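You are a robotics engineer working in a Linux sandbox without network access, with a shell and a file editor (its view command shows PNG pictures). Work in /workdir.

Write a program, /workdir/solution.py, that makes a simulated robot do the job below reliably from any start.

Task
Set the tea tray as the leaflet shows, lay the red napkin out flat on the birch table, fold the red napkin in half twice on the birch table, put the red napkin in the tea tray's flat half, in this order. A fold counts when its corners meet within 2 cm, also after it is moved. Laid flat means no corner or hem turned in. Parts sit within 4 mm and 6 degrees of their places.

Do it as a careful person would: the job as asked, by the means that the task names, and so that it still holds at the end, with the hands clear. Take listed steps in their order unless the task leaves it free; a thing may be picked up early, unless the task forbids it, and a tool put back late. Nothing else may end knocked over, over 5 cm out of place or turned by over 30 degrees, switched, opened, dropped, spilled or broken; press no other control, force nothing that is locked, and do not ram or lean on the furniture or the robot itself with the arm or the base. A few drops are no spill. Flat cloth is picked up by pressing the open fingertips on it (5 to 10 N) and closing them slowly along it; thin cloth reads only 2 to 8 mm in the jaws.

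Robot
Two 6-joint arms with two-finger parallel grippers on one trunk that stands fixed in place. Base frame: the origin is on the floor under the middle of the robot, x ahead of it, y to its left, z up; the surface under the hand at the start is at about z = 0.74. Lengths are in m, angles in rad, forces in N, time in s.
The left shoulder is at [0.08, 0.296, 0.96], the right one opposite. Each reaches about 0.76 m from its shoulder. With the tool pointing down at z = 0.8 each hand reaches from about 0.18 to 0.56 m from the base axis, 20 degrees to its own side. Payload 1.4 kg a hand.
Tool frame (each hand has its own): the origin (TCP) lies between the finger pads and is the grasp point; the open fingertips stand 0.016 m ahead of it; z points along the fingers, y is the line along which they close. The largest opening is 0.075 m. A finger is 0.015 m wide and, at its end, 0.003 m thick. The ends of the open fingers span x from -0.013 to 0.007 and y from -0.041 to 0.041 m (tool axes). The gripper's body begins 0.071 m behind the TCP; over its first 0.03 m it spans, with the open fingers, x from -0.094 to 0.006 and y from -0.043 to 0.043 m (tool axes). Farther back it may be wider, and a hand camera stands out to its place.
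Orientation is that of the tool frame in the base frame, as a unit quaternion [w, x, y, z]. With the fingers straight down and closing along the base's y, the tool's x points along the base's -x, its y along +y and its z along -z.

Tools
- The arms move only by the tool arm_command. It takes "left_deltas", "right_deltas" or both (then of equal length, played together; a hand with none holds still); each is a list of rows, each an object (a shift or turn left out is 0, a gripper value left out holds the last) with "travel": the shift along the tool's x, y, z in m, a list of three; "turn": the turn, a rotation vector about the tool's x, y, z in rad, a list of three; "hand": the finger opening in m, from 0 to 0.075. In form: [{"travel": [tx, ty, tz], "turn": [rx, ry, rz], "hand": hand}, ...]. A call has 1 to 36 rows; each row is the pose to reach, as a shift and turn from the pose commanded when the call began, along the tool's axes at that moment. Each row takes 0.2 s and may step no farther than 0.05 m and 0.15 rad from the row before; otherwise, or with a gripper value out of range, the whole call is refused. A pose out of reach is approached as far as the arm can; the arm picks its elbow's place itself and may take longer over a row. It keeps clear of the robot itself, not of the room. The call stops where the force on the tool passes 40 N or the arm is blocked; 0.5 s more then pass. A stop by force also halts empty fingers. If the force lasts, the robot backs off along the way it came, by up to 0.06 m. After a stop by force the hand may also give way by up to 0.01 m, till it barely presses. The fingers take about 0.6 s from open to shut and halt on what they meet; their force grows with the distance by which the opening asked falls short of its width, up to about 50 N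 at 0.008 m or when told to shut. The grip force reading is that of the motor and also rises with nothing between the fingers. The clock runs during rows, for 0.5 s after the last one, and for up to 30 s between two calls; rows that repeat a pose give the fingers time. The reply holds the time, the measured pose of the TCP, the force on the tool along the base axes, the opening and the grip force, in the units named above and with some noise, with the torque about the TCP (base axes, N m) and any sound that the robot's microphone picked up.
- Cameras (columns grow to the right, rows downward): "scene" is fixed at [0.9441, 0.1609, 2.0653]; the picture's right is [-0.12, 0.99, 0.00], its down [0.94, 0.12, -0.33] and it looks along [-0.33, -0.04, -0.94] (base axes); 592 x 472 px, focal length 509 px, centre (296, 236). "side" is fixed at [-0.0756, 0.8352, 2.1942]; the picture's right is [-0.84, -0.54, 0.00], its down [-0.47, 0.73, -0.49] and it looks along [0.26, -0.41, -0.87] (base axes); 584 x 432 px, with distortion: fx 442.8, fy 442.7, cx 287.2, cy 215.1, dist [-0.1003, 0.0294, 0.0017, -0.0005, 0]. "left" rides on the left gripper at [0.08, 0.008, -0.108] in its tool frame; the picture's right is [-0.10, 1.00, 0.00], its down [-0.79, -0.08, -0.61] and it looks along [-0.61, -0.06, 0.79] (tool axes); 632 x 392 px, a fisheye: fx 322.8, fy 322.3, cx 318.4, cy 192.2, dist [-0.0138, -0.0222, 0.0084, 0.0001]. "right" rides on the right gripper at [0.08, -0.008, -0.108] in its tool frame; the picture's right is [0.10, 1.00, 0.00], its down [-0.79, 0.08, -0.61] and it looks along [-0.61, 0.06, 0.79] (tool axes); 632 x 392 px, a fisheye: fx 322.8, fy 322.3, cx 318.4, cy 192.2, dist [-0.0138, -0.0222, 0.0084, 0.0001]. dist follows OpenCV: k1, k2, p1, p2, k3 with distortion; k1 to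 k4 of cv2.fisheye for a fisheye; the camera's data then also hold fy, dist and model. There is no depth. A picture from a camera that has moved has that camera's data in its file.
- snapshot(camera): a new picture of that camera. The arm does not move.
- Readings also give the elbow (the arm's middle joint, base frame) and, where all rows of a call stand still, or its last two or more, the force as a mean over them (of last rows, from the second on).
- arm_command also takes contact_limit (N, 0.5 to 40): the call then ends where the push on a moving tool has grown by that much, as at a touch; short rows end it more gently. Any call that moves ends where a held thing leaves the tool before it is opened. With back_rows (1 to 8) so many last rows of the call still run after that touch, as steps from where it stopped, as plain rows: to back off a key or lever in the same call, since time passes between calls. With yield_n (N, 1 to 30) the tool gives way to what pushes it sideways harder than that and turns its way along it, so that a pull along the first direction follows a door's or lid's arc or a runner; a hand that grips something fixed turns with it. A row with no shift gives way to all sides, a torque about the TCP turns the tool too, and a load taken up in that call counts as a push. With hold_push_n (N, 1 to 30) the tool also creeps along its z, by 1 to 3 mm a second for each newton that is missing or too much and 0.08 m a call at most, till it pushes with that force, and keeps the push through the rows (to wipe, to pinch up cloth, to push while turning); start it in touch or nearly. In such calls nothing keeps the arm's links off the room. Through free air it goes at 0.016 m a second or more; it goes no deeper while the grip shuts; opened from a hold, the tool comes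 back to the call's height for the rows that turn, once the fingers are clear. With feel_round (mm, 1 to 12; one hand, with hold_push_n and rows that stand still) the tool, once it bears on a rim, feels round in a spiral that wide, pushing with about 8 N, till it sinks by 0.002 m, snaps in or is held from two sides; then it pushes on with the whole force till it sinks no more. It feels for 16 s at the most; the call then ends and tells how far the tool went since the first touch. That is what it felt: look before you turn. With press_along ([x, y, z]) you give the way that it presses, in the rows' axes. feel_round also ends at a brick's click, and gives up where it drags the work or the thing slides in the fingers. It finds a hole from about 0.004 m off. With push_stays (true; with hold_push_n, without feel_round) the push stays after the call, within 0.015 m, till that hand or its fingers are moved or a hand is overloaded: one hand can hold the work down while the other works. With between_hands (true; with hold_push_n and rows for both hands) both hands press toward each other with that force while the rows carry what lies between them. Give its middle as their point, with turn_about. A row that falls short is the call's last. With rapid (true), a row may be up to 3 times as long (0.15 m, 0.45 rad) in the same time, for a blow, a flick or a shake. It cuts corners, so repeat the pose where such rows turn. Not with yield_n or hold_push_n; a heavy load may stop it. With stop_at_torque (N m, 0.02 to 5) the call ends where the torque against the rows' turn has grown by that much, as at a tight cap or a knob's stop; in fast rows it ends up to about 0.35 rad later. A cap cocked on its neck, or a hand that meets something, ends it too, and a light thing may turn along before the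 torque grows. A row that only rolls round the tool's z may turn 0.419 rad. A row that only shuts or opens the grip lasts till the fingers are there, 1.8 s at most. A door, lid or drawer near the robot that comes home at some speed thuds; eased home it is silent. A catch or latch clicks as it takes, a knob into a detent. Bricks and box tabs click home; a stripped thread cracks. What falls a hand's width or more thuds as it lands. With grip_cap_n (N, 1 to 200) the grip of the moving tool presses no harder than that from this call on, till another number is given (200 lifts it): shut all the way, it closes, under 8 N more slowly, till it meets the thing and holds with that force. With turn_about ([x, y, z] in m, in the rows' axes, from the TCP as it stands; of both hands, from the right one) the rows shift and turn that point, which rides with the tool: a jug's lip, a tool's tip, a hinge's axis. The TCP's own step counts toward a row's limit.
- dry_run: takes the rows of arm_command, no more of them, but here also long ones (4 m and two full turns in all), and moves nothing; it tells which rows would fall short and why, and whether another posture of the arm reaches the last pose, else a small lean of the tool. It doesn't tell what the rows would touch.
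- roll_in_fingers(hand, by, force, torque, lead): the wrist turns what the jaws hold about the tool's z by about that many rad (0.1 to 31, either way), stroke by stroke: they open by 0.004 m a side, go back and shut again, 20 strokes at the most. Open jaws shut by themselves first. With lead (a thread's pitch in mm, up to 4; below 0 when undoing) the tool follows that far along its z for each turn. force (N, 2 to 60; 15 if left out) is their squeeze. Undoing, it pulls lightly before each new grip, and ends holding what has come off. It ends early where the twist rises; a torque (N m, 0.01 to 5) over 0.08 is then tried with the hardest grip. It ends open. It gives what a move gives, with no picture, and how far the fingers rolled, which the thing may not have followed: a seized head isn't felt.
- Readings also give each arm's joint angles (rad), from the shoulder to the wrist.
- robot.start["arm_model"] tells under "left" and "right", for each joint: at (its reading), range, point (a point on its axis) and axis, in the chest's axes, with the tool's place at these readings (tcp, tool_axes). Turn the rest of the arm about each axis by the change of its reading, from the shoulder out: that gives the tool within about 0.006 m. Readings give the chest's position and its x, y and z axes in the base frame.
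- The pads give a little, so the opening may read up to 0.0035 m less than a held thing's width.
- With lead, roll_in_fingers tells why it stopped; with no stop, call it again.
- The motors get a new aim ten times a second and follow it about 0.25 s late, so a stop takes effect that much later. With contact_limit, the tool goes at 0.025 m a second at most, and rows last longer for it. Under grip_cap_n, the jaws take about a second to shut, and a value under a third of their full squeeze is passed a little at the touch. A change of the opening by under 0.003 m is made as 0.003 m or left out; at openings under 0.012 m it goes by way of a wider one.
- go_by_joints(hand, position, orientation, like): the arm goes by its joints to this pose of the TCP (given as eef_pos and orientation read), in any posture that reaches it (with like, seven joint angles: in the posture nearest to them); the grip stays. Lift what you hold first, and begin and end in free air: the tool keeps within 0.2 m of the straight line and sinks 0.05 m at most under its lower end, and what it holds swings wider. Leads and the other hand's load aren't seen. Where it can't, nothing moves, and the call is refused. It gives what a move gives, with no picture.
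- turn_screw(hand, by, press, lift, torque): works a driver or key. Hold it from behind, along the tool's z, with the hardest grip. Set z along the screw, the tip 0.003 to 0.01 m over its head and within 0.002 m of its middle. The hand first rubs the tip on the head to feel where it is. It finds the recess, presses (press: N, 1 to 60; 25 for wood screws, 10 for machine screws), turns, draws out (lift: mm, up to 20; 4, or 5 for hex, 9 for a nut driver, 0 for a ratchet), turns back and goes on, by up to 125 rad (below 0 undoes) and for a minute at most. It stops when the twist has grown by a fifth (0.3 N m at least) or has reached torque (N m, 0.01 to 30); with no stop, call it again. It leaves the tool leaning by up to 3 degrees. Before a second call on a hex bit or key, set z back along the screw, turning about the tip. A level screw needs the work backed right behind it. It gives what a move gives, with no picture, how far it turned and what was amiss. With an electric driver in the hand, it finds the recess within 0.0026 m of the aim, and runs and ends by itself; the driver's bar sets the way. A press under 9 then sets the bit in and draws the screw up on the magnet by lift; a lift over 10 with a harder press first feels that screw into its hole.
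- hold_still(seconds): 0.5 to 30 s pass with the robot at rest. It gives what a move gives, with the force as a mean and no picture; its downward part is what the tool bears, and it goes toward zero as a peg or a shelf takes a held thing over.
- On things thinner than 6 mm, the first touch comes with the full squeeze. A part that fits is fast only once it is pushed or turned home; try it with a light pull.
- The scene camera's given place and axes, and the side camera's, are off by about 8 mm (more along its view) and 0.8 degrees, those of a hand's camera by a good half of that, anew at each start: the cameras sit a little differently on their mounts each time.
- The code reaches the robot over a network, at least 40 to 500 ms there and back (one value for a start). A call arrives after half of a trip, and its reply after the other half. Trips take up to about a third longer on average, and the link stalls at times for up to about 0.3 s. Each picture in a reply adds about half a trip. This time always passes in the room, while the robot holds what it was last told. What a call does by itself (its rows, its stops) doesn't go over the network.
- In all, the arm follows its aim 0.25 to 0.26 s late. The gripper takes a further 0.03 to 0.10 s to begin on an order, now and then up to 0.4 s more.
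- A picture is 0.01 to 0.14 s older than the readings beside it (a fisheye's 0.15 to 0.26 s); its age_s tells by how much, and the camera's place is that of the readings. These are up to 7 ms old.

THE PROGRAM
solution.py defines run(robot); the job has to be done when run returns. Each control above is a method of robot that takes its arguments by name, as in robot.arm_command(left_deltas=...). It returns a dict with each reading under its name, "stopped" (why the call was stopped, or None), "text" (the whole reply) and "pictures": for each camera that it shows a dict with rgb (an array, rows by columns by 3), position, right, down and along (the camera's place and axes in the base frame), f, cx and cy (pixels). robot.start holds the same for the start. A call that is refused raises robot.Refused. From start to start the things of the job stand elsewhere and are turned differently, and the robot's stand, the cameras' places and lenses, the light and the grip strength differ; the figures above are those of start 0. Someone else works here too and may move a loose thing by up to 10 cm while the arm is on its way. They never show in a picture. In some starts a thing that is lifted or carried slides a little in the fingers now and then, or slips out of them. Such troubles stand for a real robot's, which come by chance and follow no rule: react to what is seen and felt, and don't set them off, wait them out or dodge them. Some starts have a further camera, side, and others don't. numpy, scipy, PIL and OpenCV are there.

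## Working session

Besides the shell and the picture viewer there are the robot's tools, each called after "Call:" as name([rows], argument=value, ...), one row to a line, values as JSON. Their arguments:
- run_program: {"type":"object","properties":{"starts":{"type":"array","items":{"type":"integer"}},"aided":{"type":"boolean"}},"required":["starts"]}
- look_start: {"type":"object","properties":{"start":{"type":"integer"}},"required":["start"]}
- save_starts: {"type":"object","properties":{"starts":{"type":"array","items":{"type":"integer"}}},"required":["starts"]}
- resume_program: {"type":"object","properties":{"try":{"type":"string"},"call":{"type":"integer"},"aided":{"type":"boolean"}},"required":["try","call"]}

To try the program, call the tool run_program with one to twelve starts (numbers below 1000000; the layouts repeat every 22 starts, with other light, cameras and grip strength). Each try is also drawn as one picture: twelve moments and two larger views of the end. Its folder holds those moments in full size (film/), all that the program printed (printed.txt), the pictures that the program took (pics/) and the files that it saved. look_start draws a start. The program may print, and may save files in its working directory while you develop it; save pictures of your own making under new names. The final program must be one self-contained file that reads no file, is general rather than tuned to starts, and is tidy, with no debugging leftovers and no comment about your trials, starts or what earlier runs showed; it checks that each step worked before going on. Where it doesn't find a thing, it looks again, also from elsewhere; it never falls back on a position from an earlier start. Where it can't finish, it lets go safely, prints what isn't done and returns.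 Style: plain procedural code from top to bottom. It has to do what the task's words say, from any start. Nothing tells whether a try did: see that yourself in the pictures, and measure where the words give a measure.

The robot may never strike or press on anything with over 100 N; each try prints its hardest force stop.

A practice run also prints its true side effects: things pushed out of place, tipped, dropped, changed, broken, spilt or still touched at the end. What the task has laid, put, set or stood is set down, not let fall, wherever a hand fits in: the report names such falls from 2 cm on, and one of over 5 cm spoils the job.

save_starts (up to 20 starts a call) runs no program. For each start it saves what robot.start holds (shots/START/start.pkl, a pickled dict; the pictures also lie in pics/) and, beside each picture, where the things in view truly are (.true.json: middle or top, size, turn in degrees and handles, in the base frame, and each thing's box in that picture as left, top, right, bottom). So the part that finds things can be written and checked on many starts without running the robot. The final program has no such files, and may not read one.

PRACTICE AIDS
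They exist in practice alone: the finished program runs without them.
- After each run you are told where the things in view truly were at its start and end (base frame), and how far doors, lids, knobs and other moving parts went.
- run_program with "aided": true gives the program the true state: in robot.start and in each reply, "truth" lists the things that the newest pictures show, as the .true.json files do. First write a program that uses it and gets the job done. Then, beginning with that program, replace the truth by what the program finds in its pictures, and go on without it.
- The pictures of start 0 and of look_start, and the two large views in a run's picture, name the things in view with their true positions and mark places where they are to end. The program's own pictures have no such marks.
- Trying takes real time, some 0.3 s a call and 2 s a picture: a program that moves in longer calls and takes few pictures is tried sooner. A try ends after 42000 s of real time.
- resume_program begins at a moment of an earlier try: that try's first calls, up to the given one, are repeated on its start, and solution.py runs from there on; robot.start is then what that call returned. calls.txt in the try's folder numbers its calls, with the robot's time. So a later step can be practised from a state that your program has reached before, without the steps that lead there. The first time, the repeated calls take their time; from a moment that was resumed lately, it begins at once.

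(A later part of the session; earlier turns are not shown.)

```bash
cd /workdir && cat src/e_cloth.py src/f_hands.py
```

```text
# ---------------------------------------------------------------- seeing the napkin

CELL = 0.002                               # of the map on which the napkin is drawn, and between points of its outline
SIDE = 0.31                                # of the napkin


def map_axes(w):
    table = w["places"]["table"]
    return table[0] + np.arange(-0.48, 0.3, CELL), table[1] + np.arange(-0.68, 0.4, CELL)


def red_map(w, view, level=0.002):
    """A map of the table from a picture: 1 where it shows the napkin, -1 where something else, 0 where nothing."""
    tint = top_view(view, tints(w, view), *map_axes(w), level)
    shows = top_view(view, view["free"], *map_axes(w), level) > 0.99
    (xs, ys), (x, y, z) = map_axes(w), view["pose"][:3, 3]
    shows &= np.hypot(xs[:, None] - x, ys - y) < 2.5 * (z - TABLE_Z)
    shows &= (np.abs(xs - w["places"]["table"][0]) < TABLE[0] + 0.02)[:, None] & (ys > w["places"]["table"][1] - TABLE[1] - 0.02)
    return shows * np.where((tint[..., 0] > 0.14) & (tint.sum(-1) > 0.32), 1, -1).astype(np.float32)


def smoothed(ring_of_points, reach):
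    weights = np.hanning(2 * reach + 3)[1:-1]
    return sum(np.roll(ring_of_points, by - reach, 0) * weight for by, weight in enumerate(weights / weights.sum()))


def evenly_spaced(points):
    along = np.r_[0, np.cumsum(np.linalg.norm(np.diff(points, axis=0), axis=1))]
    return np.transpose([np.interp(np.arange(0, along[-1], CELL), along, values) for values in points.T])


def napkin_outline(w, red):
    """Evenly spaced points round the largest red patch of a map, anticlockwise."""
    patches = cv2.morphologyEx(np.uint8(red > 0), cv2.MORPH_OPEN, np.ones((2, 2), np.uint8), anchor=(0, 0))
    patches = np.roll(patches, (1, 1), (0, 1))
    cells = max(cv2.findContours(patches, cv2.RETR_EXTERNAL, cv2.CHAIN_APPROX_NONE)[0], key=cv2.contourArea)[:, 0]
    xs, ys = map_axes(w)
    return evenly_spaced(smoothed(np.c_[xs[cells[:, 1]], ys[cells[:, 0]]], 2))


def cross(a, b):
    return a[..., 0] * b[..., 1] - a[..., 1] * b[..., 0]


def bearing(v):
    return np.arctan2(v[..., 1], v[..., 0])


def toward(angle):
    return np.stack([np.cos(angle), np.sin(angle)], -1)


def wrapped(angle, period=2 * np.pi):
    return (angle + period / 2) % period - period / 2


def area_of(outline):
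    return cross(outline, np.roll(outline, -1, 0)).sum() / 2


def corner_marks(outline):
    """How much each point of an outline looks like a corner of the napkin (0 to 1), and the way inward from it."""
    marks = 1
    for reach, angle, leeway in ((7, 100, 30), (14, 95, 28), (24, 92, 30)):
        ahead, behind = (unit(np.roll(outline, by, 0) - outline) for by in (-reach, reach))
        inside = (bearing(behind) - bearing(ahead)) % (2 * np.pi)
        marks = marks / (1 + ((inside / DEG - angle) / leeway) ** 2)
    return marks, bearing(ahead) + inside / 2


def likely_corners(outline):
    """The indices of an outline's most corner-like points."""
    marks = corner_marks(outline)[0]
    return np.flatnonzero((marks >= np.max([np.roll(marks, by) for by in range(-12, 13)], 0)) & (marks > 0.02))


def likely_hems(outline):
    """Pairs of likely corners with a whole hem between them, anticlockwise, as (mark, first, second); the best first."""
    marks, hems = corner_marks(outline)[0], []
    for first in likely_corners(outline):
        for second in likely_corners(outline):
            hem = np.roll(outline, -first, 0)[:(second - first) % len(outline) + 1]
            length, span = len(hem) * CELL, np.linalg.norm(hem[-1] - hem[0])
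            if 0.55 * SIDE < length < 1.15 * SIDE:
                notches = np.maximum(-wrapped(np.diff(bearing(np.diff(hem[::8], axis=0)))), 0).sum()
                doubt = ((length - 0.97 * SIDE) / 0.08) ** 2 + ((length - span) / 0.1) ** 2 + (notches / 0.7) ** 2
                doubt += 4 * (length < SIDE - 0.025 and area_of(outline) > 0.8 * SIDE ** 2)
                hems.append((np.sqrt(marks[first] * marks[second]) / (1 + doubt), first, second))
    return sorted(hems, reverse=True)


def turned(points, angle):
    return np.asarray(points) @ rot(angle * UP)[:2, :2].T


def sides_of(corners):
    return np.roll(corners, -1, 0) - corners


def beyond(corners, points):
    """How far points lie outside a polygon whose corners run anticlockwise (below 0: inside)."""
    return cross(points[:, None] - corners, unit(sides_of(corners))).max(1)


def four_corners(outline):
    """The corners of the four straight sides that fit an outline best, anticlockwise."""
    corners = cv2.boxPoints(cv2.minAreaRect(np.float32(outline))).astype(float)
    corners = corners[::int(np.sign(area_of(corners)))]

    def misfit(x):
        return np.r_[beyond(x.reshape(4, 2), outline), 0.1 * (x - corners.ravel())]

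    return least_squares(misfit, corners.ravel(), loss="cauchy", f_scale=0.002).x.reshape(4, 2)


def tips_of(outline):
    """The indices of a four-cornered outline's corners, anticlockwise."""
    corners = four_corners(outline)
    ways = unit(sides_of(corners))
    return (outline @ (np.roll(ways, 1, 0) - ways).T).argmax(0)


def side_middles(outline):
    """The middles of a four-cornered outline's sides, anticlockwise."""
    tips = tips_of(outline)
    return outline[(tips + (np.roll(tips, -1) - tips) % len(outline) // 2) % len(outline)]


def hems_of(outline):
    """A napkin's outline as edges to look for in pictures."""
    along = np.c_[unit(np.roll(outline, -2, 0) - np.roll(outline, 2, 0)), 0 * outline[:, 0]]
    return outline_of(np.c_[outline, 0 * outline[:, 0] + TABLE_Z + 0.002], along, np.cross(along, UP), (0, 0.7, 0.3))[::3]


def shows_napkin(red):
    """Whether a map holds a red patch that is large enough to be the napkin."""
    areas = cv2.connectedComponentsWithStats(np.uint8(red > 0))[2][1:, cv2.CC_STAT_AREA]
    return areas.max(initial=0) * CELL ** 2 > 0.08 * SIDE ** 2


def see_napkin(w):
    """The map of the napkin and its outline, seen with the hands out of the way, or else by their cameras."""
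    park(w)
    red = red_map(w, take(w, w["fixed"][0]))
    if not shows_napkin(red):
        for hand, targets in calibration_poses(w).items():
            for target in targets:
                travel(w, hand, target)
                red = np.sign(2 * red_map(w, look(w, hand)) + red)
            park(w, [hand])
    if not shows_napkin(red):
        raise RuntimeError("the napkin is nowhere to be seen on the table")
    return red, napkin_outline(w, red)


# ---------------------------------------------------------------- planning moves with cloth

PINCH = 0.055                              # the opening from which a pleat is taken up
STROKE = 0.004                             # the opening with which cloth is stroked
STIFFNESS = np.array([340, 350, 350, 35, 18, 12])       # of the joints, in N m per rad
GIVE = 0.00015                             # of the links, in m per N


def fingertips(spot, azimuth, lean, level=0.0):
    """The tool's pose when its fingertips are `level` over a spot of the table."""
    axes = tool(azimuth, lean)
    return pose((spot[0], spot[1], TABLE_Z + level) - axes @ (np.clip(0.04 * lean, -0.006, 0.007), 0, TIP), axes)


TURNS, LEANS = (values.ravel() * DEG for values in np.meshgrid(np.arange(0, 360, 15), np.r_[-40:41:10, 48]))
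SLIDING = 2 * np.maximum(np.abs(LEANS) - 12 * DEG, 0) ** 2       # the fault of fingers that slide as they press
BODY_POINTS = np.vstack([HAND_POINTS[HAND_POINTS[:, 2] < -0.02], box_corners((-0.08, -0.005), (-0.035, 0.035), (-0.2,))])
# Balls (x, y, z, radius) that hold a hand and its camera.
HAND_BALLS = np.vstack([(-0.003, 0, 0.002, 0.016), (-0.012, 0, -0.025, 0.025), (-0.028, 0, -0.052, 0.033),
                        np.c_[box_corners((-0.022, -0.066), (-0.018, 0.018), (-0.095,)), [0.032] * 4],
                        (-0.044, 0, -0.13, 0.045), (0.025, 0, -0.12, 0.015), (0.05, 0, -0.12, 0.015), (0.088, 0, -0.118, 0.025)])


def arm_balls(w, hand, frames):
    """Balls that hold an arm from its elbow on, for each of many tool poses: their middles and radii."""
    arm = w["arms"][hand]
    swing, lift, elbow, bend = solve_joints(arm, frames).T[:4, :, None]
    out, pitch = np.c_[toward(arm["signs"][0] * swing[:, 0]), 0 * swing], bend + lift + elbow - np.pi / 2
    wrist = at_each(frames, arm["wrist"][None])[:, 0]
    knuckle = wrist - arm["link"] * (np.cos(pitch) * out - np.sin(pitch) * UP)
    elbow = (arm["base"] + arm["shoulder"][0] * out + arm["shoulder"][2] * UP
             + arm["upper"] * (np.sin(lift) * out + np.cos(lift) * UP))
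    links = np.concatenate([np.linspace(elbow, knuckle, 6, axis=1), np.linspace(wrist, knuckle, 2, False, axis=1)], 1)
    return np.concatenate([links, at_each(frames, HAND_BALLS[:, :3])], 1), np.r_[[0.048] * 8, HAND_BALLS[:, 3]]


def apart_marks(w, frames):
    """Marks for how far the arms keep apart, with each of the left one's tool poses and each of the right one's."""
    (left, radii), (right, _) = (arm_balls(w, hand, np.array(frames[hand])) for hand in HANDS)
    gaps = cdist(left.reshape(-1, 3), right.reshape(-1, 3)).reshape(len(left), len(radii), len(right), len(radii))
    return ((gaps - radii).min(3) - radii[:, None]).min(1) / 0.025 - 0.7


def pose_marks(w, hand, frames):
    """Marks for tool poses: 1 where the arm is well within its range and clear of things, below 0 where it isn't."""
    points = at_each(frames, BODY_POINTS)
    x, y, z = np.moveaxis(apply(inverse(on_table(w["places"]["table"])), points), -1, 0)
    leaflet, bench = np.max([-x, -0.18 - y, z - 0.28], 0).min(-1), np.maximum(y + TABLE[1] + 0.08, z - 0.2).min(-1)
    gaps = np.min([clearance(w, points), plate_clearance(points), leaflet, bench], 0)
    return np.minimum(np.minimum(joint_room(w, hand, frames) / 0.12, gaps / 0.012), 1)


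TIP_POSES = np.array([fingertips((0, 0), turn + np.pi / 2, lean, -TABLE_Z) for turn, lean in zip(TURNS, LEANS)])


def tool_choices(w, hand, spot, closing=0.0, level=0.0, roll=(0, 0, 0), which=slice(None)):
    """Poses with the fingertips on a spot, for each lean and each turn from a closing direction; and their marks."""
    frames = pose(np.r_[spot, TABLE_Z + level], rot(roll) @ rot(closing * UP)) @ TIP_POSES[which]
    return frames, pose_marks(w, hand, frames) - 0.3 * LEANS[which] ** 2


def stances(w, spots, closings, faults, level=0.0, roll=(0, 0, 0)):
    """The likeliest of each hand's tool choices, given their faults: indices, poses, and a mark for each pair.

    A hand with no spot stays where it is.
    """
    indices, frames, marks = {}, {}, {}
    for hand in HANDS:
        indices[hand], frames[hand], marks[hand] = np.zeros(1, int), aim(w, hand)[None], np.ones(1)
        if hand in spots:
            which = np.flatnonzero(faults[hand] < 1)
            poses, worth = tool_choices(w, hand, spots[hand], closings[hand], level, roll, which)
            best = np.argsort(faults[hand][which] - worth)[:max(1, min(40, np.sum(worth > 0)))]
            indices[hand], frames[hand], marks[hand] = which[best], poses[best], worth[best]
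    return indices, frames, np.minimum(np.minimum.outer(marks["left"], marks["right"]), apart_marks(w, frames))


def reaching(w, hand, targets, enough=1):
    """Poses in the air, with the fingers pointed farther outward where the arm needs that; and their marks."""
    tips, pitches = at_each(targets, TIP * UP[None]), np.arange(0, 80, 5) * DEG
    turns = pitches[:, None] * unit(np.cross(tips - w["arms"][hand]["base"], UP))
    poses = np.repeat(targets[:, None], len(pitches), 1)
    poses[..., :3, 3] -= tips
    poses[..., :3, :] = Rotation.from_rotvec(turns.reshape(-1, 3)).as_matrix().reshape(turns.shape + (3,)) @ poses[..., :3, :]
    poses[..., :3, 3] += tips
    marks = pose_marks(w, hand, poses.reshape(-1, 4, 4)).reshape(poses.shape[:2])
    best = np.arange(len(targets)), (np.minimum(marks, enough) - 0.5 * pitches).argmax(1)
    return poses[best], marks[best]


def routes_of(w, starts, ends, turn, trail, steps):
    """Poses that take the hands from `starts` to `ends`, turning round each other by `turn`.

    A step is the share of the way, a shift along `trail` and a rise.
    """
    first, last = (np.mean([frame[:3, 3] for frame in frames.values()], 0) for frames in (starts, ends))
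    return {hand: [starts[hand], *reaching(w, hand, np.array([
        pose(first + share * (last - first) + np.r_[ahead * trail, up], rot(share * turn * UP))
        @ between(pose(-first) @ starts[hand], inverse(pose(last, rot(turn * UP))) @ ends[hand], share)
        for share, ahead, up in steps]))[0]] for hand in starts}


def route_mark(w, routes):
    """A mark for moving one or both hands through their lists of poses."""
    count = max(map(len, routes.values()))
    apart_mark = np.diag(apart_marks(w, {hand: routes.get(hand, [aim(w, hand)] * count) for hand in HANDS})).min()
    return min(apart_mark, *(pose_marks(w, hand, np.array(route)).min() for hand, route in routes.items()))


def plan_carry(w, spots, closings, choices, strictness, level=0.008):
    """The best way to take cloth at `spots` (one per hand) and bring it to one of `choices`.

    A choice is its worth, the hands' spots and closing directions at the end, the cloth's turn, the direction in
    which it trails, the rotation vector by which the fingers are then tilted, and the steps of the route.
    `strictness` weighs the left and the right hand's keeping to their closing directions, not twisting the cloth,
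    and not swinging it in its own plane. Returns a mark and the routes.
    """
    askew = {hand: weight * wrapped(TURNS, np.pi) ** 2 + SLIDING for hand, weight in zip(HANDS, strictness)}
    twisted = (strictness[2] * wrapped(TURNS - TURNS[:, None]) ** 2
               + strictness[3] * ((LEANS - LEANS[:, None]) * np.cos(TURNS)) ** 2)
    taken, firsts, taking = stances(w, spots, closings, askew)
    pairs = np.argwhere(taking > 0)
    best = (-np.inf, None)
    for worth, ends, directions, turn, trail, tilt, steps in sorted(choices, key=lambda choice: -choice[0]):
        if not len(pairs) or worth + taking.max() <= best[0]:
            break
        faults = {hand: (hand in spots) * (askew[hand][:, None] + twisted)[taken[hand]] for hand in HANDS}
        laid, lasts, laying = stances(w, ends, directions, {hand: faults[hand].min(0) for hand in ends}, level, tilt)
        if worth + laying.max() <= best[0] or laying.max() <= 0:
            continue
        _, ahead, up = max(map(tuple, steps))
        left, right = (reaching(w, hand, pose(np.r_[ahead * trail, up]) @ lasts[hand])[1] + 9 * (hand not in spots) for hand in HANDS)
        laying = np.minimum(laying, np.minimum.outer(left, right))
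        left, right = (faults[hand][:, laid[hand]][pairs[:, side]] for side, hand in enumerate(HANDS))
        worths = worth - (left[:, :, None] + right[:, None]) / 2
        hopes = worths + np.minimum(taking[taking > 0][:, None, None], np.where(laying > 0, laying, -np.inf))
        for _ in range(5):
            pair, *last = where = np.unravel_index(hopes.argmax(), hopes.shape)
            if hopes[where] <= best[0]:
                break
            routes = routes_of(w, *({hand: frames[hand][picks[HANDS.index(hand)]] for hand in spots}
                                    for frames, picks in ((firsts, pairs[pair]), (lasts, last))), turn, trail, steps)
            mark = route_mark(w, routes)
            if mark > 0 and min(hopes[where], worths[where] + mark) > best[0]:
                best = (min(hopes[where], worths[where] + mark), routes)
            alike = [np.cos(turns[:, None] - turns) > 0.7 for hand in HANDS for turns in (TURNS[taken[hand]], TURNS[laid[hand]])]
            hopes[np.ix_(alike[0][pairs[pair, 0], pairs[:, 0]] & alike[2][pairs[pair, 1], pairs[:, 1]],
                         alike[1][last[0]], alike[3][last[1]])] = -np.inf
    return best


def plan_slide(w, paths, closings=None):
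    """The best routes for sliding fingertips through lists of spots on the table, and a mark for them.

    `closings` gives the direction in which the fingers are to close at each spot.
    """
    count, frames, marks = max(map(len, paths.values())), {}, {}
    faults = SLIDING / 2 + 0.1 * LEANS ** 2 + bool(closings) * wrapped(TURNS, np.pi) ** 2
    for hand in HANDS:
        frames[hand], marks[hand] = np.tile(aim(w, hand), (count, 1, 1, 1)), np.ones(1)
        if hand in paths:
            poses, worths = zip(*(tool_choices(w, hand, *stop) for stop in zip(paths[hand], closings or [0] * count)))
            worth = np.min(worths, 0)
            worth = np.where(worth > -0.1, 0.1 * worth + np.minimum(worth, 0.5) - faults, -np.inf)
            best = np.argsort(-worth)[:60]
            frames[hand], marks[hand] = np.array(poses)[:, best], worth[best]
    gaps = np.min([apart_marks(w, {hand: frames[hand][stop] for hand in HANDS}) for stop in range(count)], 0)
    pairs = np.minimum(np.where(gaps > 0, gaps, -np.inf), np.minimum.outer(*marks.values())) + 0.01 * np.add.outer(*marks.values())
    picks = dict(zip(HANDS, np.unravel_index(pairs.argmax(), pairs.shape)))
    return pairs.max(), {hand: list(frames[hand][:, picks[hand]]) for hand in paths}


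def go_high(w, targets, width, level=TRAVEL_Z):
    """Take hands to their poses by the high route: together, or one by one where they might meet. True if they are there."""
    for way in ((1, 0, 0), (0, 1, 0.5), (1, 1, 1), None):
        routes = {hand: high_route(w, hand, target, level) for hand, target in targets.items()}
        turns = [list(routes)]
        if len(routes) > 1:
            marks = np.minimum(apart_marks(w, {hand: [aim(w, hand)] + routes[hand] for hand in HANDS}), 2)
            orders = [np.diag(marks), np.r_[marks[:, 0], marks[-1]], np.r_[marks[0], marks[:, -1]]]
            turns = [turns, [["left"], ["right"]], [["right"], ["left"]]][np.argmax([order.mean() for order in orders])]
        if all([move_hands(w, {hand: routes[hand] for hand in turn}, grips={hand: width for hand in turn}, rest=1)
                for turn in turns]):
            return True
        for hand in targets if way else ():
            outward = np.multiply(way, (1, np.sign(w["arms"][hand]["base"][1]), 1))
            move(w, hand, shifted(aim(w, hand), 0.04 * outward), speed=0.08)
    return False


# ---------------------------------------------------------------- handling cloth

def settle(w, hands=HANDS):
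    come_to_rest(w)
    w["commanded"].update({hand: read_pose(w, hand) for hand in hands})


def tip_of(frame):
    return apply(frame, UP * TIP)


def has_cloth(w, hand):
    return 0.0009 < opening(w, hand) < 0.02


def cloth_shift(w, view, red, spot):
    """How far the cloth round a spot lies from where a map has it, as a picture shows it; also how well that fits."""
    xs, ys = map_axes(w)
    row, column = int((spot[0] - xs[0]) / CELL), int((spot[1] - ys[0]) / CELL)
    seen = np.pad(red_map(w, view), 100)[row + 60:row + 141, column + 60:column + 141]
    known = np.pad(red, 100)[row + 35:row + 166, column + 35:column + 166]
    fits = cv2.matchTemplate(known, seen, cv2.TM_CCORR) / max(1, np.abs(seen).sum())
    shifts = -grid((25 * CELL, CELL), (25 * CELL, CELL))
    best = np.argmax(fits.ravel() - np.linalg.norm(shifts, axis=1))
    return shifts[best], fits.ravel()[best]


def hover(w, targets, red, width, smooth=False):
    """Bring the fingertips over their poses on the cloth. Returns the poses as corrected by a look, or None if the
    cloth isn't as the map has it. A `smooth` napkin's outline tells each hand exactly where it is."""
    above = {hand: reaching(w, hand, shifted(target, 0.06 * UP)[None], 0.2)[0][0] for hand, target in targets.items()}
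    if not go_high(w, above, width):
        return None
    come_to_rest(w)
    if smooth and has_moved(w, red):
        return None
    targets, hems = dict(targets), hems_of(napkin_outline(w, red))
    for hand, target in targets.items():
        view = look(w, hand, *[hems] * smooth)
        shift, fits = cloth_shift(w, view, red, tip_of(target))
        print("  cloth shift", hand, np.round(shift * 1000), round(float(fits), 2))  #DBG
        if fits < 0.7:
            return None
        targets[hand] = target if smooth else shifted(target, np.r_[shift, 0])
    for level in (0.025, 0.011)[:1 + smooth]:
        if not move_hands(w, {hand: [shifted(target, level * UP)] for hand, target in targets.items()}, 0.04):
            return None
        settle(w, targets)
    return targets


def has_moved(w, red):
    """Whether the napkin now shows where a map has none of it."""
    fresh = (red_map(w, take(w, w["fixed"][0])) > 0) & (cv2.dilate(red, np.ones((7, 7), np.uint8)) < 0)
    print("  fresh red", fresh.sum() * CELL ** 2 * 1e4)  #DBG
    return fresh.sum() * CELL ** 2 > 0.0008


def pressing(w, hand, frame, force):
    """The pose to ask for so that fingertips that touch the table in a pose press straight down on it."""
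    arm = w["arms"][hand]
    q = solve_joints(arm, frame)
    heights = np.array([tip_of(forward(arm, q + step)[0])[2] for step in 1e-4 * np.eye(7, 6)])
    bent = forward(arm, q - force * (heights[:6] - heights[6]) / 1e-4 / STIFFNESS)[0]
    return shifted(bent @ inverse(forward(arm, q)[0]) @ frame, -GIVE * force * UP)


def press(w, targets, force):
    """Press fingertips on the cloth, from just over it, both alike. Returns the poses in which they touch it."""
    touching, aims = dict(targets), dict(targets)
    print("  above", {hand[0]: np.round((tip_of(hand_pose(w, hand)) - tip_of(targets[hand])) * 1000, 1) for hand in targets})  #DBG
    for push in np.multiply(force, (0.5, 0.8, 1.1)):
        move_hands(w, {hand: [pressing(w, hand, frame, push)] for hand, frame in aims.items()}, 0.03, rest=2)
        for hand, frame in touching.items():
            now, tip = hand_pose(w, hand), tip_of(aims[hand])
            off = tip_of(now) - tip_of(frame)
            rise, levelling = (off[2] + GIVE * push) * UP, rot(0.7 * now[2, 1] * np.cross(UP, now[:3, 1]))
            touching[hand] = shifted(frame, rise)
            aims[hand] = pose(tip + rise - off * (0.7, 0.7, 0), levelling) @ shifted(aims[hand], -tip)
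        print("  press", {hand[0]: (np.round((tip_of(hand_pose(w, hand)) - tip_of(targets[hand])) * 1000, 1), w["reading"][hand + "_ft_force"][2], round(float(np.arcsin(hand_pose(w, hand)[2, 1]) / DEG), 1)) for hand in targets})  #DBG
    return touching


def pinch(w, targets, force):
    """Press open fingertips on the cloth and close them slowly along it. Returns each hand's pressing pose and its
    opening before."""
    touching = press(w, targets, force)
    pressed = {hand: (aim(w, hand), opening(w, hand)) for hand in targets}
    for share in np.r_[np.linspace(0, 1, 8)[1:], 1]:
        play(w, {hand: [frame] for hand, (frame, _) in pressed.items()},
             {hand: (1 - share) * width for hand, (_, width) in pressed.items()}, grip_cap_n=200)
    print("  pinch", {hand[0]: (opening(w, hand), np.round((tip_of(hand_pose(w, hand)) - tip_of(touching[hand])) * 1000, 1)) for hand in touching})  #DBG
    move_hands(w, {hand: [shifted(frame, 0.003 * UP)] for hand, frame in touching.items()}, 0.05)
    return pressed


def unpinch(w, pressed):
    """Let pleats go by opening the fingers while they press on them, which spreads them out again."""
    pressed = {hand: pressed[hand] for hand in pressed if has_cloth(w, hand)}
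    if pressed:
        shares = np.r_[0, np.linspace(0, 1, 8)]
        move_hands(w, {hand: [frame] for hand, (frame, _) in pressed.items()}, 0.03)
        play(w, {hand: [frame] * len(shares) for hand, (frame, _) in pressed.items()},
             {hand: shares * width for hand, (_, width) in pressed.items()})
        move_hands(w, {hand: [shifted(hand_pose(w, hand), 0.008 * UP)] for hand in pressed}, 0.05)


def withdraw(w, hands, width=0.02):
    """Open the fingers a little and draw them back from the cloth."""
    play(w, {hand: [aim(w, hand)] * 2 for hand in hands}, {hand: max(width, opening(w, hand)) for hand in hands})
    routes = {}
    for hand in hands:
        ways = unit(np.linspace(-aim(w, hand)[:3, 2], UP + (0.4, 0, 0), 6))
        frames = near_poses(aim(w, hand), 0.05 * ways)
        routes[hand] = [frames[np.argmax(np.minimum(pose_marks(w, hand, frames), 0.5) - 0.02 * np.arange(6))]]
    move_hands(w, routes, speed=0.06)
    settle(w, hands)


def let_down(w, hands, trail, width=0.04):
    """Let go of a crease: the finger on the side where the cloth trails stays, the other one moves away over the table."""
    shares, paths = np.linspace(0, 1, 6)[1:], {}
    for hand in hands:
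        closing = aim(w, hand)[:3, 1]
        away = np.r_[-np.sign(closing[:2] @ trail) * closing[:2], abs(closing[2])]
        paths[hand] = [shifted(aim(w, hand), share * width / 2 * away) for share in shares]
    play(w, paths, {hand: shares * width for hand in hands})
    withdraw(w, hands)


def take_cloth(w, red, routes, force, width=PINCH, smooth=False):
    """Pinch the cloth where the routes begin. True if each hand holds it; else it is left lying."""
    targets = hover(w, {hand: route[0] for hand, route in routes.items()}, red, width, smooth)
    if targets is None:
        return False
    pressed = pinch(w, targets, force)
    if holding(w, routes):
        return True
    unpinch(w, pressed)
    withdraw(w, list(routes))
    return False


def slide(w, red, options, closings=None):
    """Press fingertips on the cloth and slide it along the table. Of the `options`, each a list of spots per hand,
    an early one that is well within reach is taken. With `closings` the fingers are open. True if it was done."""
    plans = [plan_slide(w, paths, closings) for paths in options]
    mark, routes = plans[np.argmax([plan[0] - 0.03 * rank for rank, plan in enumerate(plans)])]
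    print("  slide", round(mark, 2), describe(routes), {h[0]: np.round(table_coords(w, [apply(p, UP * TIP)[:2] for p in r]), 2).tolist() for h, r in routes.items()})  #DBG
    width = OPEN if closings else STROKE
    targets = mark > -np.inf and hover(w, {hand: route[0] for hand, route in routes.items()}, red, width)
    if not targets or not move_hands(w, {hand: [shifted(targets[hand], 0.006 * UP)] for hand in routes}, 0.04):
        return False
    for hand, route in routes.items():
        lagging = route[:-1] + [shifted(route[-1], 0.01 * unit(route[-1][:3, 3] - route[-2][:3, 3]))]
        routes[hand] = [shifted(step, (aim(w, hand) - route[0])[:3, 3]) for step in lagging]
    length = sum(max(apart(*route[leg:leg + 2])[0] for route in routes.values()) for leg in range(len(lagging) - 1))
    paths = rows_along(routes, max(0.04, length / 5))
    done = play(w, {hand: routes[hand][:1] * 7 + path[:29] for hand, path in paths.items()}, hold_push_n=3)
    withdraw(w, list(routes), width)
    return done


def span(w, where):
    return np.subtract(*(apply(where(w, hand), UP * TIP) for hand in HANDS))


def pull_taut(w, routes, lag):
    """Part the hands till the cloth holds them back by `lag`; returns the routes, kept that far apart."""
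    settle(w)
    for _ in range(7):
        step = 0.007 * unit(span(w, aim))
        move_hands(w, {hand: [shifted(aim(w, hand), side * step)] for hand, side in zip(HANDS, (1, -1))}, 0.05, rest=3)
        if np.linalg.norm(span(w, aim)) - np.linalg.norm(span(w, hand_pose)) > lag or not holding(w, HANDS):
            break
    planned = np.subtract(*(apply(routes[hand][-1], UP * TIP) for hand in HANDS))
    step = (unit(planned) * np.linalg.norm(span(w, aim)) - planned) / 2
    print("  taut", _, np.round(np.linalg.norm([span(w, aim), span(w, hand_pose), planned], axis=1) * 1000))  #DBG
    return {hand: [shifted(frame, side * step) for frame in routes[hand]] for hand, side in zip(HANDS, (1, -1))}


def holding(w, hands):
    return all(has_cloth(w, hand) for hand in hands)


def carry(w, routes, speed, lag=0):
    """Follow routes with the cloth, pulling it taut at their highest step. True if it was held all the way.

    If it slips from one hand, the other still lays it down.
    """
    top = 1 + max(range(len(routes["left" if "left" in routes else "right"])),
                  key=lambda index: round(min(apply(route[index], UP * TIP)[2] for route in routes.values()), 2) + index * 1e-4)
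    done = move_hands(w, {hand: route[1:top] for hand, route in routes.items()}, speed, rest=2)
    routes = {hand: route[top:] for hand, route in routes.items()}
    if lag and holding(w, routes):
        routes = pull_taut(w, routes, lag)
    shot(w, "hang", list(routes))  #DBG
    for _ in range(3):
        if move_hands(w, routes, 0.8 * speed, rest=2):
            return done and holding(w, routes)
        done, routes = False, {hand: route[-1:] for hand, route in routes.items()}
    return False
```

```bash
cd /workdir && cat src/h_fold.py src/z_run.py src_dev.py
```

```text
# ---------------------------------------------------------------- folding

BITE = 0.018                               # a pleat reaches this far up between the fingers
HANG = SIDE / 2 - BITE                     # how far the hems hang below the fingertips
RIDGE = 0.061                              # for the second fold, the first crease's middle is lifted this high
DRAG = 0.016                               # and drawn this far away from the hems;
RIDGE_INSET = 0.039                        # the ridge is taken this far from them,
RIDGE_OPENING = 0.045                      # from this opening,
RIDGE_SLOPE = 18 * DEG                     # where it falls by this much
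RIDGE_BITE = 0.038                         # and reaches this far up between the fingers
TWO_LAYERS = 0.0017                        # a pleat of two layers reads thicker than this,
WHOLE_RIDGE = (0.0023, 0.006)              # and their ridge between these
SPREAD = 0.006                             # the hands part by this much to keep the ridge taut


def lifted_to(far):
    """Steps that lift cloth by its crease till it hangs free, and carry it to `far` from where it is to end."""
    high = HANG + 0.035
    return [(0, 0, 0.4 * high), (0, 0, 0.8 * high)] + [(share, share * far, high) for share in (0.25, 0.5, 0.75, 1)]


def first_fold_places(w):
    """Ways to lay the first fold: the crease is drawn toward the robot's left, and some way on so that no hem stays
    rolled under. Each is (worth, the crease's middle, the direction across it, steps)."""
    descent = np.array([(1, 1, 1), (1, 0.76, 0.84), (1, 0.5, 0.58), (1, 0.25, 0.28), (1, 0.09, 0.06), (1, 0, 0)])
    places = []
    for ahead, aside, across in grid((0.08, 0.02), (0.09, 0.03), (15 * DEG, 15 * DEG)) + (0.16, -0.25, -60 * DEG):
        middle = table_spot(w, ahead, aside)
        things, edges = free_room(w, rim_of(middle + 0.04 * toward(across), across, (SIDE / 4 + 0.04, SIDE / 2)))
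        if things > 0.005 and edges > -0.07:
            line = {"left": middle - (SIDE / 4 - 0.011) * toward(across),
                    "right": middle + (SIDE / 4 - RIDGE_INSET) * toward(across)}
            _, _, marks, faults = ridge_grips(w, line)
            worth = 1.5 * np.max(np.where(marks > 0, marks, -1) - faults)
            worth += 0.5 * aside - 5 * max(0, 0.025 - things) - 3 * max(0, 0.01 - edges)
            places += [(worth + 6 * far, middle - (SIDE / 4 - BITE) * toward(across), across,
                        lifted_to(far) + list(descent * (1, far, HANG))) for far in (0.2, 0.24)]
    return places


def crease_frame(middle, across, level=0.0, tip_over=0.0):
    """The frame of a held crease: x across it, y along it to the left hand; `tip_over` points the fingers back."""
    return pose(np.r_[middle, TABLE_Z + level], rot(across * UP) @ rot((0, tip_over, 0)))


def frame_of(line):
    return crease_frame((line["left"] + line["right"]) / 2, bearing(line["left"] - line["right"]) - np.pi / 2)


def ridge_grips(w, line):
    """Each hand's ways to take the second crease, leaning away from the other; the right one then swings to bring the
    ridge level. Returns the poses that take it, those that hold it (in its frame), and each pair's mark and fault."""
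    reach, taking, holding, faults = np.linalg.norm(line["left"] - line["right"]) / 2, {}, {}, []
    for hand, side, shares, spread in (("left", 1, [0], 0), ("right", -1, [1, 0.5, 0], SPREAD)):
        ways = [(lean * DEG, share, flip) for lean in (20, 25, 30, 35, 40, 44, 48) for share in shares for flip in (1, -1)]
        before, holding[hand] = (np.array([fingertips((0, side * (reach + held * spread)), -side * flip * np.pi / 2,
                                                      flip * (lean - held * share * RIDGE_SLOPE), -TABLE_Z)
                                           for lean, share, flip in ways]) for held in (0, 1))
        taking[hand] = frame_of(line) @ before
        faults.append([0.5 * abs(lean - 40 * DEG) + shares[0] - share for lean, share, _ in ways])
    marks = [np.minimum.outer(*(pose_marks(w, hand, taking[hand]) for hand in HANDS)), apart_marks(w, taking),
             apart_marks(w, {hand: frame_of(line) @ holding[hand] for hand in HANDS})]
    return taking, holding, np.min(marks, 0), np.add.outer(*faults)


def second_fold_ways(w, first):
    """Ways to carry the second crease from its `first` frame: it is drawn up over the table's near edge, which sweeps
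    all four layers back. Each is a worth and the frames on the way."""
    ways, start = [], bearing(first[:2, 0])
    for ahead, aside, across in grid((0.03, 0.015), (0.06, 0.03), (15 * DEG, 15 * DEG)) + (0.15, -0.24, 15 * DEG):
        crease = table_spot(w, ahead, aside)
        things, edges = free_room(w, rim_of(crease - (SIDE / 4 - BITE) * toward(across), across, (SIDE / 4, SIDE / 4)))
        behind = min(0.045 + SIDE / 4 * np.sin(across), table_spot(w, 0, aside)[0] - PLATE[0] - 0.022)
        far = (ahead + behind) / np.cos(across)
        if things > 0.01 and behind > 0.02 + SIDE / 4 * np.sin(across):
            worth = 2 * aside - across - 10 * max(0, 0.005 - edges) - 5 * max(0, 0.04 - things)
            corner = crease + 0.03 * toward(across + np.pi / 2)
            worth += np.clip(taking_mark(w, {"left": corner}, across + 135 * DEG), -1, 0.4)
            steps = lifted_to(far) + [(1, far, HANG - 0.03), (1, far / 2 + 0.01, HANG / 2), (1, 0.02, 0.028), (1, 0, 0.008)]
            for hanging, lying in np.array([(10, 10), (25, 10), (40, 10), (25, 25), (40, 25), (-5, -5)]) * DEG:
                frames = [crease_frame(first[:2, 3] + share * (crease - first[:2, 3]) - back * toward(across),
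                                       start + share * wrapped(across - start), up,
                                       share * lying + back / far * (hanging - lying)) for share, back, up in steps]
                ways.append((worth - 0.5 * abs(lying - 10 * DEG) - 0.2 * abs(hanging - lying), np.array(frames)))
    return sorted(ways, key=lambda way: -way[0])


def middle_line(middles, first, inset):
    """The hands' spots on the line from the middle of a side to the middle of the opposite one."""
    left, right = middles[first], middles[first - 2]
    along = unit(left - right)
    return {"left": left - inset[0] * along, "right": right + inset[1] * along}


def trail_of(route):
    """The direction in which cloth trails at the end of a route."""
    return unit(tip_of(route[-2])[:2] - tip_of(route[-1])[:2])


def lay_crease(w, routes, lag):
    """Lay a held crease down with both halves trailing, and let go."""
    carry(w, routes, 0.1, lag)
    w["trail"] = trail_of(routes["left"])
    shot(w, "laid", HANDS)  #DBG
    let_down(w, HANDS, w["trail"])


def plan_first_fold(w, middles):
    """The best way to fold the napkin by two of its hems' middles, twisting it only if need be: a mark and the routes."""
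    places, best = first_fold_places(w), (0, None)
    for stiffness, askew, first in product((12, 3), (0, -8 * DEG, 8 * DEG), range(4)):
        spots = middle_line(middles, first, (0.018, 0.018))
        along, fault = spots["left"] - spots["right"], 2 * abs(askew) + (stiffness < 12)
        closing, reach = bearing(along) - np.pi / 2, np.linalg.norm(along) / 2
        choices = [(worth - fault, crease_spots(middle, across, reach), {hand: across for hand in HANDS},
                    wrapped(across - closing), toward(across), tipped(across, 35 * DEG), steps)
                   for worth, middle, across, steps in places if worth - fault + 1 > best[0]]
        plan = plan_carry(w, spots, {"left": closing + askew, "right": closing}, choices, (30, 30, stiffness, 2))
        best = max(best, plan, key=lambda plan: plan[0])
    return best


def make_handy(w, red, outline):
    """Slide and turn the flat napkin to where it is easiest to fold."""
    middle, square = table_spot(w, SIDE / 2 + 0.012, MIDDLE + 0.03), toward(np.arange(4) * np.pi / 2) * SIDE / 2
    angle = max(w["places"]["table"][2] + np.array([0, 8, 16]) * DEG,
                key=lambda angle: plan_first_fold(w, middle + turned(square, angle))[0])
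    shift_napkin(w, red, outline, middle, wrapped(angle - bearing(sides_of(four_corners(outline))[0]), np.pi / 2))


def first_fold(w, red, outline):
    """Fold the flat napkin by the middles of two opposite hems. True if it was lifted."""
    for _ in range(3):
        mark, routes = plan_first_fold(w, side_middles(outline))
        print("  fold", round(mark, 2), routes and describe(routes))  #DBG
        if routes:
            taken = take_cloth(w, red, routes, 8, smooth=True)
            if taken:
                lay_crease(w, routes, 0.012)
            return taken
        make_handy(w, red, outline)
        red, outline = see_napkin(w)
        if not is_flat(outline, True):
            break
    return False


def see_folded(w):
    """The map of the folded napkin and its outline, with a corner that hangs over the table's near edge filled in."""
    red, outline = see_napkin(w)
    seen = outline[table_coords(w, outline)[:, 0] > 0.006]
    corners = four_corners(seen)
    corners = np.roll(corners, -table_coords(w, corners)[:, 0].argmin(), 0)
    if table_coords(w, corners[0])[0] < -0.008:
        corners[0] = corners[1] + corners[3] - corners[2]
        whole = evenly_spaced(corners[[0, 1, 2, 3, 0]])
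        points = np.vstack([seen, whole[table_coords(w, whole)[:, 0] <= 0.006]])
        outline = evenly_spaced(points[np.argsort(bearing(points - points.mean(0)))])
    return red, outline


def creased_side(w, outline):
    """Which side of the folded napkin is the crease that the hands last held."""
    middles = side_middles(outline)
    return np.argmin(unit(middles - middles.mean(0)) @ w["trail"])


def plan_second_fold(w, line):
    """The best way to take the second crease at the hands' spots and to lay it down: a mark and the routes."""
    (taking, holding, grip_marks, faults), best = ridge_grips(w, line), (-np.inf, None)
    for worth, frames in second_fold_ways(w, frame_of(line)):
        if worth + 0.5 <= best[0]:
            break
        poses = {hand: frames @ holding[hand][:, None] for hand in HANDS}
        poses["right"][:, :-2, 2, 3] -= RIDGE_BITE - BITE
        poses["right"][:, -2:, :2, 3] -= (RIDGE_BITE - BITE) * unit(frames[-1, :2, 0])
        marks = [pose_marks(w, hand, poses[hand].reshape(-1, 4, 4)).reshape(-1, len(frames)).min(1) for hand in HANDS]
        marks = np.minimum(np.minimum.outer(*marks), grip_marks)
        worths = worth + np.where(marks > 0, np.minimum(marks, 0.5), -np.inf) - faults
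        picks = np.unravel_index(worths.argmax(), worths.shape)
        routes = {hand: [taking[hand][pick], *poses[hand][pick]] for hand, pick in zip(HANDS, picks)}
        if worths.max() > best[0] and route_mark(w, routes) > 0:
            best = (worths.max(), routes)
    return best


def regrip(w, hand, by):
    """Loosen the fingers round a standing pleat, move them along it and shut them again."""
    set_grip(w, hand, 0.014)
    move(w, hand, shifted(aim(w, hand), by), speed=0.03, rest=1)
    for _ in range(2):
        set_grip(w, hand, 0, 1)
    print("  regrip", opening(w, hand))  #DBG


def take_ridge(w, left, right):
    """Lift the crease with the left hand and close the right one on the ridge; if it doesn't hold both layers, draw the
    ridge up farther and try again. `left` and `right` are the hands' poses on the flat cloth."""
    along = unit(tip_of(right) - tip_of(left))
    for more in (0, 0.012, 0.024):
        drag = DRAG + more
        move(w, "left", shifted(left, (RIDGE + more / 3) * UP + (0.008 - drag) * along), speed=0.05, rest=2)
        shot(w, "ridge", ["right"])  #DBG
        ridge = shifted(right, 0.007 * UP - (0.008 + drag) * along)
        move(w, "right", shifted(ridge, 0.03 * UP + 0.01 * along), shifted(ridge, 0.004 * UP), speed=0.05)
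        settle(w, ["right"])
        move(w, "right", ridge, speed=0.03, rest=2)
        for width in (0.022, 0.01, 0, 0):
            play(w, {"right": [ridge]}, {"right": width})
        shot(w, "took", ["right"])  #DBG
        if WHOLE_RIDGE[0] < opening(w, "right") < WHOLE_RIDGE[1] or more > 0.02:
            return
        set_grip(w, "right", RIDGE_OPENING, 4)
        move(w, "right", shifted(ridge, 0.04 * UP + 0.02 * along), speed=0.05)


def second_fold(w, red, outline, inset):
    """Fold the halved napkin across. Fingers pressed on its open side would take up the top layer only, so the left
    hand lifts the middle of the crease, `inset` from it, and the right one takes the ridge that this raises in both layers.

    True if the left hand closed on nothing.
    """
    line = middle_line(side_middles(outline), creased_side(w, outline), (inset, RIDGE_INSET))
    mark, routes = plan_second_fold(w, line)
    print("  fold", round(mark, 2), routes and describe(routes))  #DBG
    targets = routes and hover(w, {hand: route[0] for hand, route in routes.items()}, red, PINCH, True)
    if not targets:
        return False
    left, right = (targets[hand] for hand in HANDS)
    along = unit(tip_of(right) - tip_of(left))
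    move(w, "right", shifted(right, 0.06 * UP + 0.03 * along), speed=0.08, grip=RIDGE_OPENING)
    pinch(w, {"left": left}, 9)
    for _ in range(2):
        if has_cloth(w, "left") and opening(w, "left") < TWO_LAYERS:
            regrip(w, "left", -0.007 * along - 0.001 * UP)
            left = shifted(left, -0.007 * along)
    if not has_cloth(w, "left"):
        withdraw(w, HANDS)
        return True
    take_ridge(w, left, right)
    spare = apart(left, targets["left"])[0]
    routes["left"] = [shifted(frame, spare * unit(tip_of(frame) - tip_of(other))) for frame, other in zip(*routes.values())]
    lay_crease(w, routes, 0)
    return False


# ---------------------------------------------------------------- putting the napkin in the tray

CORNER_INSET = 0.014                       # the folded napkin is taken this far from its closed corner
INTO_TRAY = [(0, 0, 0.035), (0.3, 0.08, 0.07), (1, 0.27, 0.07), (1, 0.2, 0.07), (1, 0.1, 0.05), (1, 0.03, 0.02), (1, 0, 0)]


def tray_places(w, inward):
    """Ways to draw the folded napkin by its closed corner over the tray's near right corner into the flat half."""
    tray = w["places"]["tray"]
    trail, places = tray[2] - 135 * DEG, []
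    for margin in (0.024, 0.031, 0.038):
        corner = apply(on_table(tray), (TRAY_INSIDE[0] - margin, INSERT_EDGE - margin, 0))[:2]
        for tilt in np.array([0, 15, 30]) * DEG:
            places.append((-20 * margin - 0.3 * tilt, {"left": corner + CORNER_INSET * toward(trail)},
                           {"left": trail + np.pi / 2}, wrapped(trail - inward), toward(trail),
                           tipped(trail + np.pi / 2, tilt), INTO_TRAY))
    return places


def closed_corner(w, corners):
    """Which corner of the twice folded napkin is the middle of the cloth."""
    return np.argmin(unit(corners - corners.mean(0)) @ turned(w["trail"], np.pi / 4))


def plan_to_tray(w, corner, inward):
    return plan_carry(w, {"left": corner + CORNER_INSET * toward(inward)}, {"left": inward + np.pi / 2},
                      tray_places(w, inward), (8, 8, 3, 0.05), TRAY_FLOOR + 0.005)


def draw_into_tray(w, red, outline):
    """Squeeze the folded napkin's closed corner, which holds all four layers, and draw it into the tray."""
    corners = four_corners(outline)
    closed = closed_corner(w, corners)
    mark, routes = plan_to_tray(w, corners[closed], bearing(corners[closed - 2] - corners[closed]))
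    print("  to tray", round(mark, 2), routes and describe(routes))  #DBG
    if routes and take_cloth(w, red, routes, 5, OPEN, True):
        shot(w, "taken", ["left"])  #DBG
        carry(w, routes, 0.08)
        shot(w, "laid", ["left"])  #DBG
        withdraw(w, ["left"], 0.035)


# ---------------------------------------------------------------- the job

STEPS = ("set the tea tray", "lay the napkin flat", "fold it in half", "fold it in half again", "put it in the tray")


def is_folded(outline, folds, short, long, bent):
    """Whether an outline is that of the napkin after so many folds: four sides, none too `short`, `long` or `bent`."""
    corners = four_corners(outline)
    spare = np.sort(np.linalg.norm(sides_of(corners), axis=1)) - np.array([0.5, 0.5, 1 / folds, 1 / folds]) * SIDE
    return -short < spare.min() and spare.max() < long and np.abs(beyond(corners, outline)).max() < bent


def is_in_tray(w, outline):
    ahead, aside = turned(outline - w["places"]["tray"][:2], -w["places"]["tray"][2]).T
    return max(np.abs(ahead).max() - TRAY_INSIDE[0], aside.max() - INSERT_EDGE, -aside.min() - TRAY_INSIDE[1]) < 0.012


def open_again(w, red, outline):
    """Undo folds that came out badly, by the top layer on the side away from the last crease."""
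    area, corners, tips = area_of(outline) / SIDE ** 2, four_corners(outline), tips_of(outline)
    crease = creased_side(w, outline)
    if 0.42 < area < 0.65 and lay_by_best_hem(w, red, outline, [(1, tips[crease - 2], tips[crease - 1])], 0.02):
        return
    if area < 0.65:
        closed = closed_corner(w, corners)
        shake_out(w, red, corners[closed - 2] + 0.05 * unit(corners[closed] - corners[closed - 2]))


def fold_once(w):
    """Lay the napkin flat and fold it in half. Returns its map and its outline."""
    for leeway in np.linspace(1, 1.6, 5):
        w["steps done"] = 1
        red, outline = lay_flat(w)
        w["steps done"] = 2
        if first_fold(w, red, outline):
            red, outline = see_folded(w)
            tell(w, "fold1", outline)  #DBG
            if is_folded(outline, 1, 0.0125 * leeway, 0.012 * leeway, 0.014 * leeway):
                w["steps done"] = 3
                return red, outline
            print("BAD first fold")  #DBG
            open_again(w, red, outline)
    raise RuntimeError("the napkin could not be folded in half")


def fold_again(w, red, outline):
    """Fold the halved napkin across. Returns its map and its outline."""
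    inset = 0.011
    for _ in range(6):
        inset += 0.004 * second_fold(w, red, outline, inset)
        red, outline = see_folded(w)
        tell(w, "fold2", outline)  #DBG
        if not is_folded(outline, 1, 0.04, 0.02, 0.02):
            return red, outline
    raise RuntimeError("the halved napkin could not be taken up")


def fold_twice(w):
    """Lay the napkin flat and fold it in half twice."""
    for last in (False, True):
        red, outline = fold_again(w, *fold_once(w))
        if is_folded(outline, 2, 0.025, 0.02, 0.016):
            w["steps done"] = 4
            return
        print("BAD second fold")  #DBG
        if not last:
            open_again(w, red, outline)
    raise RuntimeError("the napkin could not be folded a second time")


def check_tray(w):
    """Look at the tray again, and at the uppermost parts in it."""
    place, share = search_tray(take(w, w["fixed"][0]), w["places"]["tray"])
    print("  tray", place - w["places"]["tray"], share)  #DBG
    if share > 0.5 and np.linalg.norm(place - w["places"]["tray"]) > 0.015:
        move_tray(w, place)
    covered = [part.get("on") for part in PARTS.values()]
    doubtful = [name for name in PARTS if name not in covered]
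    for target in calibration_poses(w)["left"][4:]:
        if doubtful and travel(w, "left", target):
            view, parts = look(w, "left"), w["parts"]
            doubtful = [name for name in doubtful if not see_seated(dict(w, parts=dict(parts)), view, name)]
    park(w)
    if doubtful:
        print("Not done: the " + " and the ".join(doubtful) + " no longer seem to sit right in the tray.")


def put_in_tray(w):
    red, outline = see_folded(w)
    for _ in range(4):
        draw_into_tray(w, red, outline)
        red, outline = see_folded(w)
        tell(w, "tray", outline)  #DBG
        if not is_folded(outline, 2, 0.06, 0.04, 0.03):
            raise RuntimeError("the napkin came unfolded on its way to the tray")
        if is_in_tray(w, outline):
            return
    raise RuntimeError("the napkin could not be brought into the tray's flat half")


def empty_hands(w):
    """Set down whatever the hands hold, and take them out of the way."""
    settle(w)
    for hand in HANDS:
        if hand in w["held"]:
            put_aside(w, hand)
        elif has_cloth(w, hand):
            here = aim(w, hand)
            move(w, hand, shifted(here, (TABLE_Z + 0.02 - tip_of(here)[2]) * UP), speed=0.05, contact_limit=8)
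            withdraw(w, [hand])
    park(w)


def run(robot):
    w = make_world(robot)
    try:
        set_tray(w, calibrate(w))
        fold_twice(w)
        check_tray(w)
        put_in_tray(w)
    except Exception as trouble:
        traceback.print_exc(file=sys.stdout)  #DBG
        print(f"Stopped: {trouble}. Not done: {', '.join(STEPS[w['steps done']:])}.")
        try:
            empty_hands(w)
        except robot.Refused as refusal:
            print(f"The hands could not be taken out of the way: {refusal}")

# ---- dev wrapper
import pickle, sys, os, traceback, time
np.set_printoptions(precision=4,suppress=True,linewidth=170)
class Logged:
    def __init__(s,robot): s.r=robot; s.start=robot.start; s.Refused=robot.Refused; s.log=[('start',{},dict(robot.start))]; s.truth={}; s.states={}; s.note(robot.start); s.t=0
    def note(s,r):
        for t in r.get('truth') or []: s.truth[t['name']]=t
        s.t=r.get('t',getattr(s,'t',0))
    def __getattr__(s,name):
        def call(**kw):
            r=getattr(s.r,name)(**kw); s.log.append((name,kw,r)); s.note(r)
            x=[l[:230] for l in r['text'].split('\n') if not l.startswith(('left_','right_','chest','t:','left joints allow','right joints allow','taken','stops so far','head pan'))]
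            if x: print('  !!',len(s.log)-1,r.get('t'),x[0][:32]+' (contact)' if 'changed by as much as was asked' in x[0] else x)
            return r
        return call
def checkpoint(w,tag):
    pickle.dump({k:v for k,v in w.items() if k!='robot'},open(f'w_{tag}.pkl','wb')); print('CHECKPOINT',tag,'call',len(w['robot'].log)-1,'t',w['robot'].t)
def remember(w):
    if hasattr(w['robot'],'states'): w['robot'].states[len(w['robot'].log)]=pickle.dumps({k:v for k,v in w.items() if k not in('robot','reading')})
def restore(robot,path):
    w=pickle.load(open(path,'rb')); w['robot']=robot; return w
def truth(w,name):
    t=getattr(w['robot'],'truth',{}).get(name)
    return t and ((t['centre'],t['tilt']) if name in PARTS else t)
def tcorners(w):
    T=w['robot'].truth; tb=T['birch table']['top']
    return apply(on_table(w['places']['table'])@inverse(on_table(np.r_[tb[:2],0])),T['red napkin']['own_corners'])
def shot(w,tag,cams=('scene',)):
    remember(w)
    for c in cams: take(w,c)
    t=w['robot'].truth.get('red napkin')
    if not t: print('SHOT',len(w['robot'].log)-len(cams),tag,'t',round(w['robot'].t)); return
    c=np.array(t['own_corners']); I=lambda x: np.round(np.array(x)*1000).astype(int).tolist()
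    print('SHOT',len(w['robot'].log)-len(cams),tag,'t',round(w['robot'].t),'open',t['lies_open'],'top',I(t['top_z']-.74),'sides',I(np.linalg.norm(c-np.roll(c,-1,0),axis=1)),'diag',I(np.linalg.norm(c[:2]-c[2:],axis=1)),'z',I(c[:,2]-.74),'w',I([opening(w,'left')*10,opening(w,'right')*10]))
def describe(routes):
    return {h[0]:[tuple(int(x) for x in np.round([(bearing(r[i][:2,1])-np.pi/2)/DEG,np.arccos(-r[i][2,2])/DEG])) for i in (0,-1)] for h,r in routes.items()}
def resumed(robot,path):
    w=restore(robot,path); w['reading']=robot.hold_still(seconds=.5); settle(w); return w
def run_number(): return int(os.getcwd().split('/')[-1].split('_')[0])
def start_number(): return int(os.getcwd().split('start')[-1].split('_')[0])
def gaps(w):
    if 'red napkin' not in w['robot'].truth: return ''
    c=tcorners(w); return ' '.join(f'{i}{j}:{int(np.linalg.norm(c[i]-c[j])*1000)}' for i in range(4) for j in range(i))
def tell(w,tag,o):
    c=four_corners(o); shot(w,tag,w['fixed'][:1]); print(tag.upper(),gaps(w),np.round(np.linalg.norm(sides_of(c),axis=1)*1000),round(np.abs(beyond(c,o)).max()*1000),round(area_of(o)/SIDE**2,3)); checkpoint(w,tag+'_%d'%(len(w['robot'].log)-1))
_run=run
def run(robot):
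    out=sys.stdout; sys.stdout=open('dbg.txt','w',buffering=1); robot=Logged(robot)
    try: _run(robot)
    except Exception: traceback.print_exc(file=sys.stdout); print('CRASH',traceback.format_exc()[-300:],file=out)
    finally:
        for e in robot.log:
            for p in (e[2].get('pictures') or {}).values():
                if isinstance(p.get('rgb'),np.ndarray): p['jpg']=None
        pickle.dump(robot.log,open('log.pkl','wb')); pickle.dump(robot.states,open('states.pkl','wb')); sys.stdout=out
```

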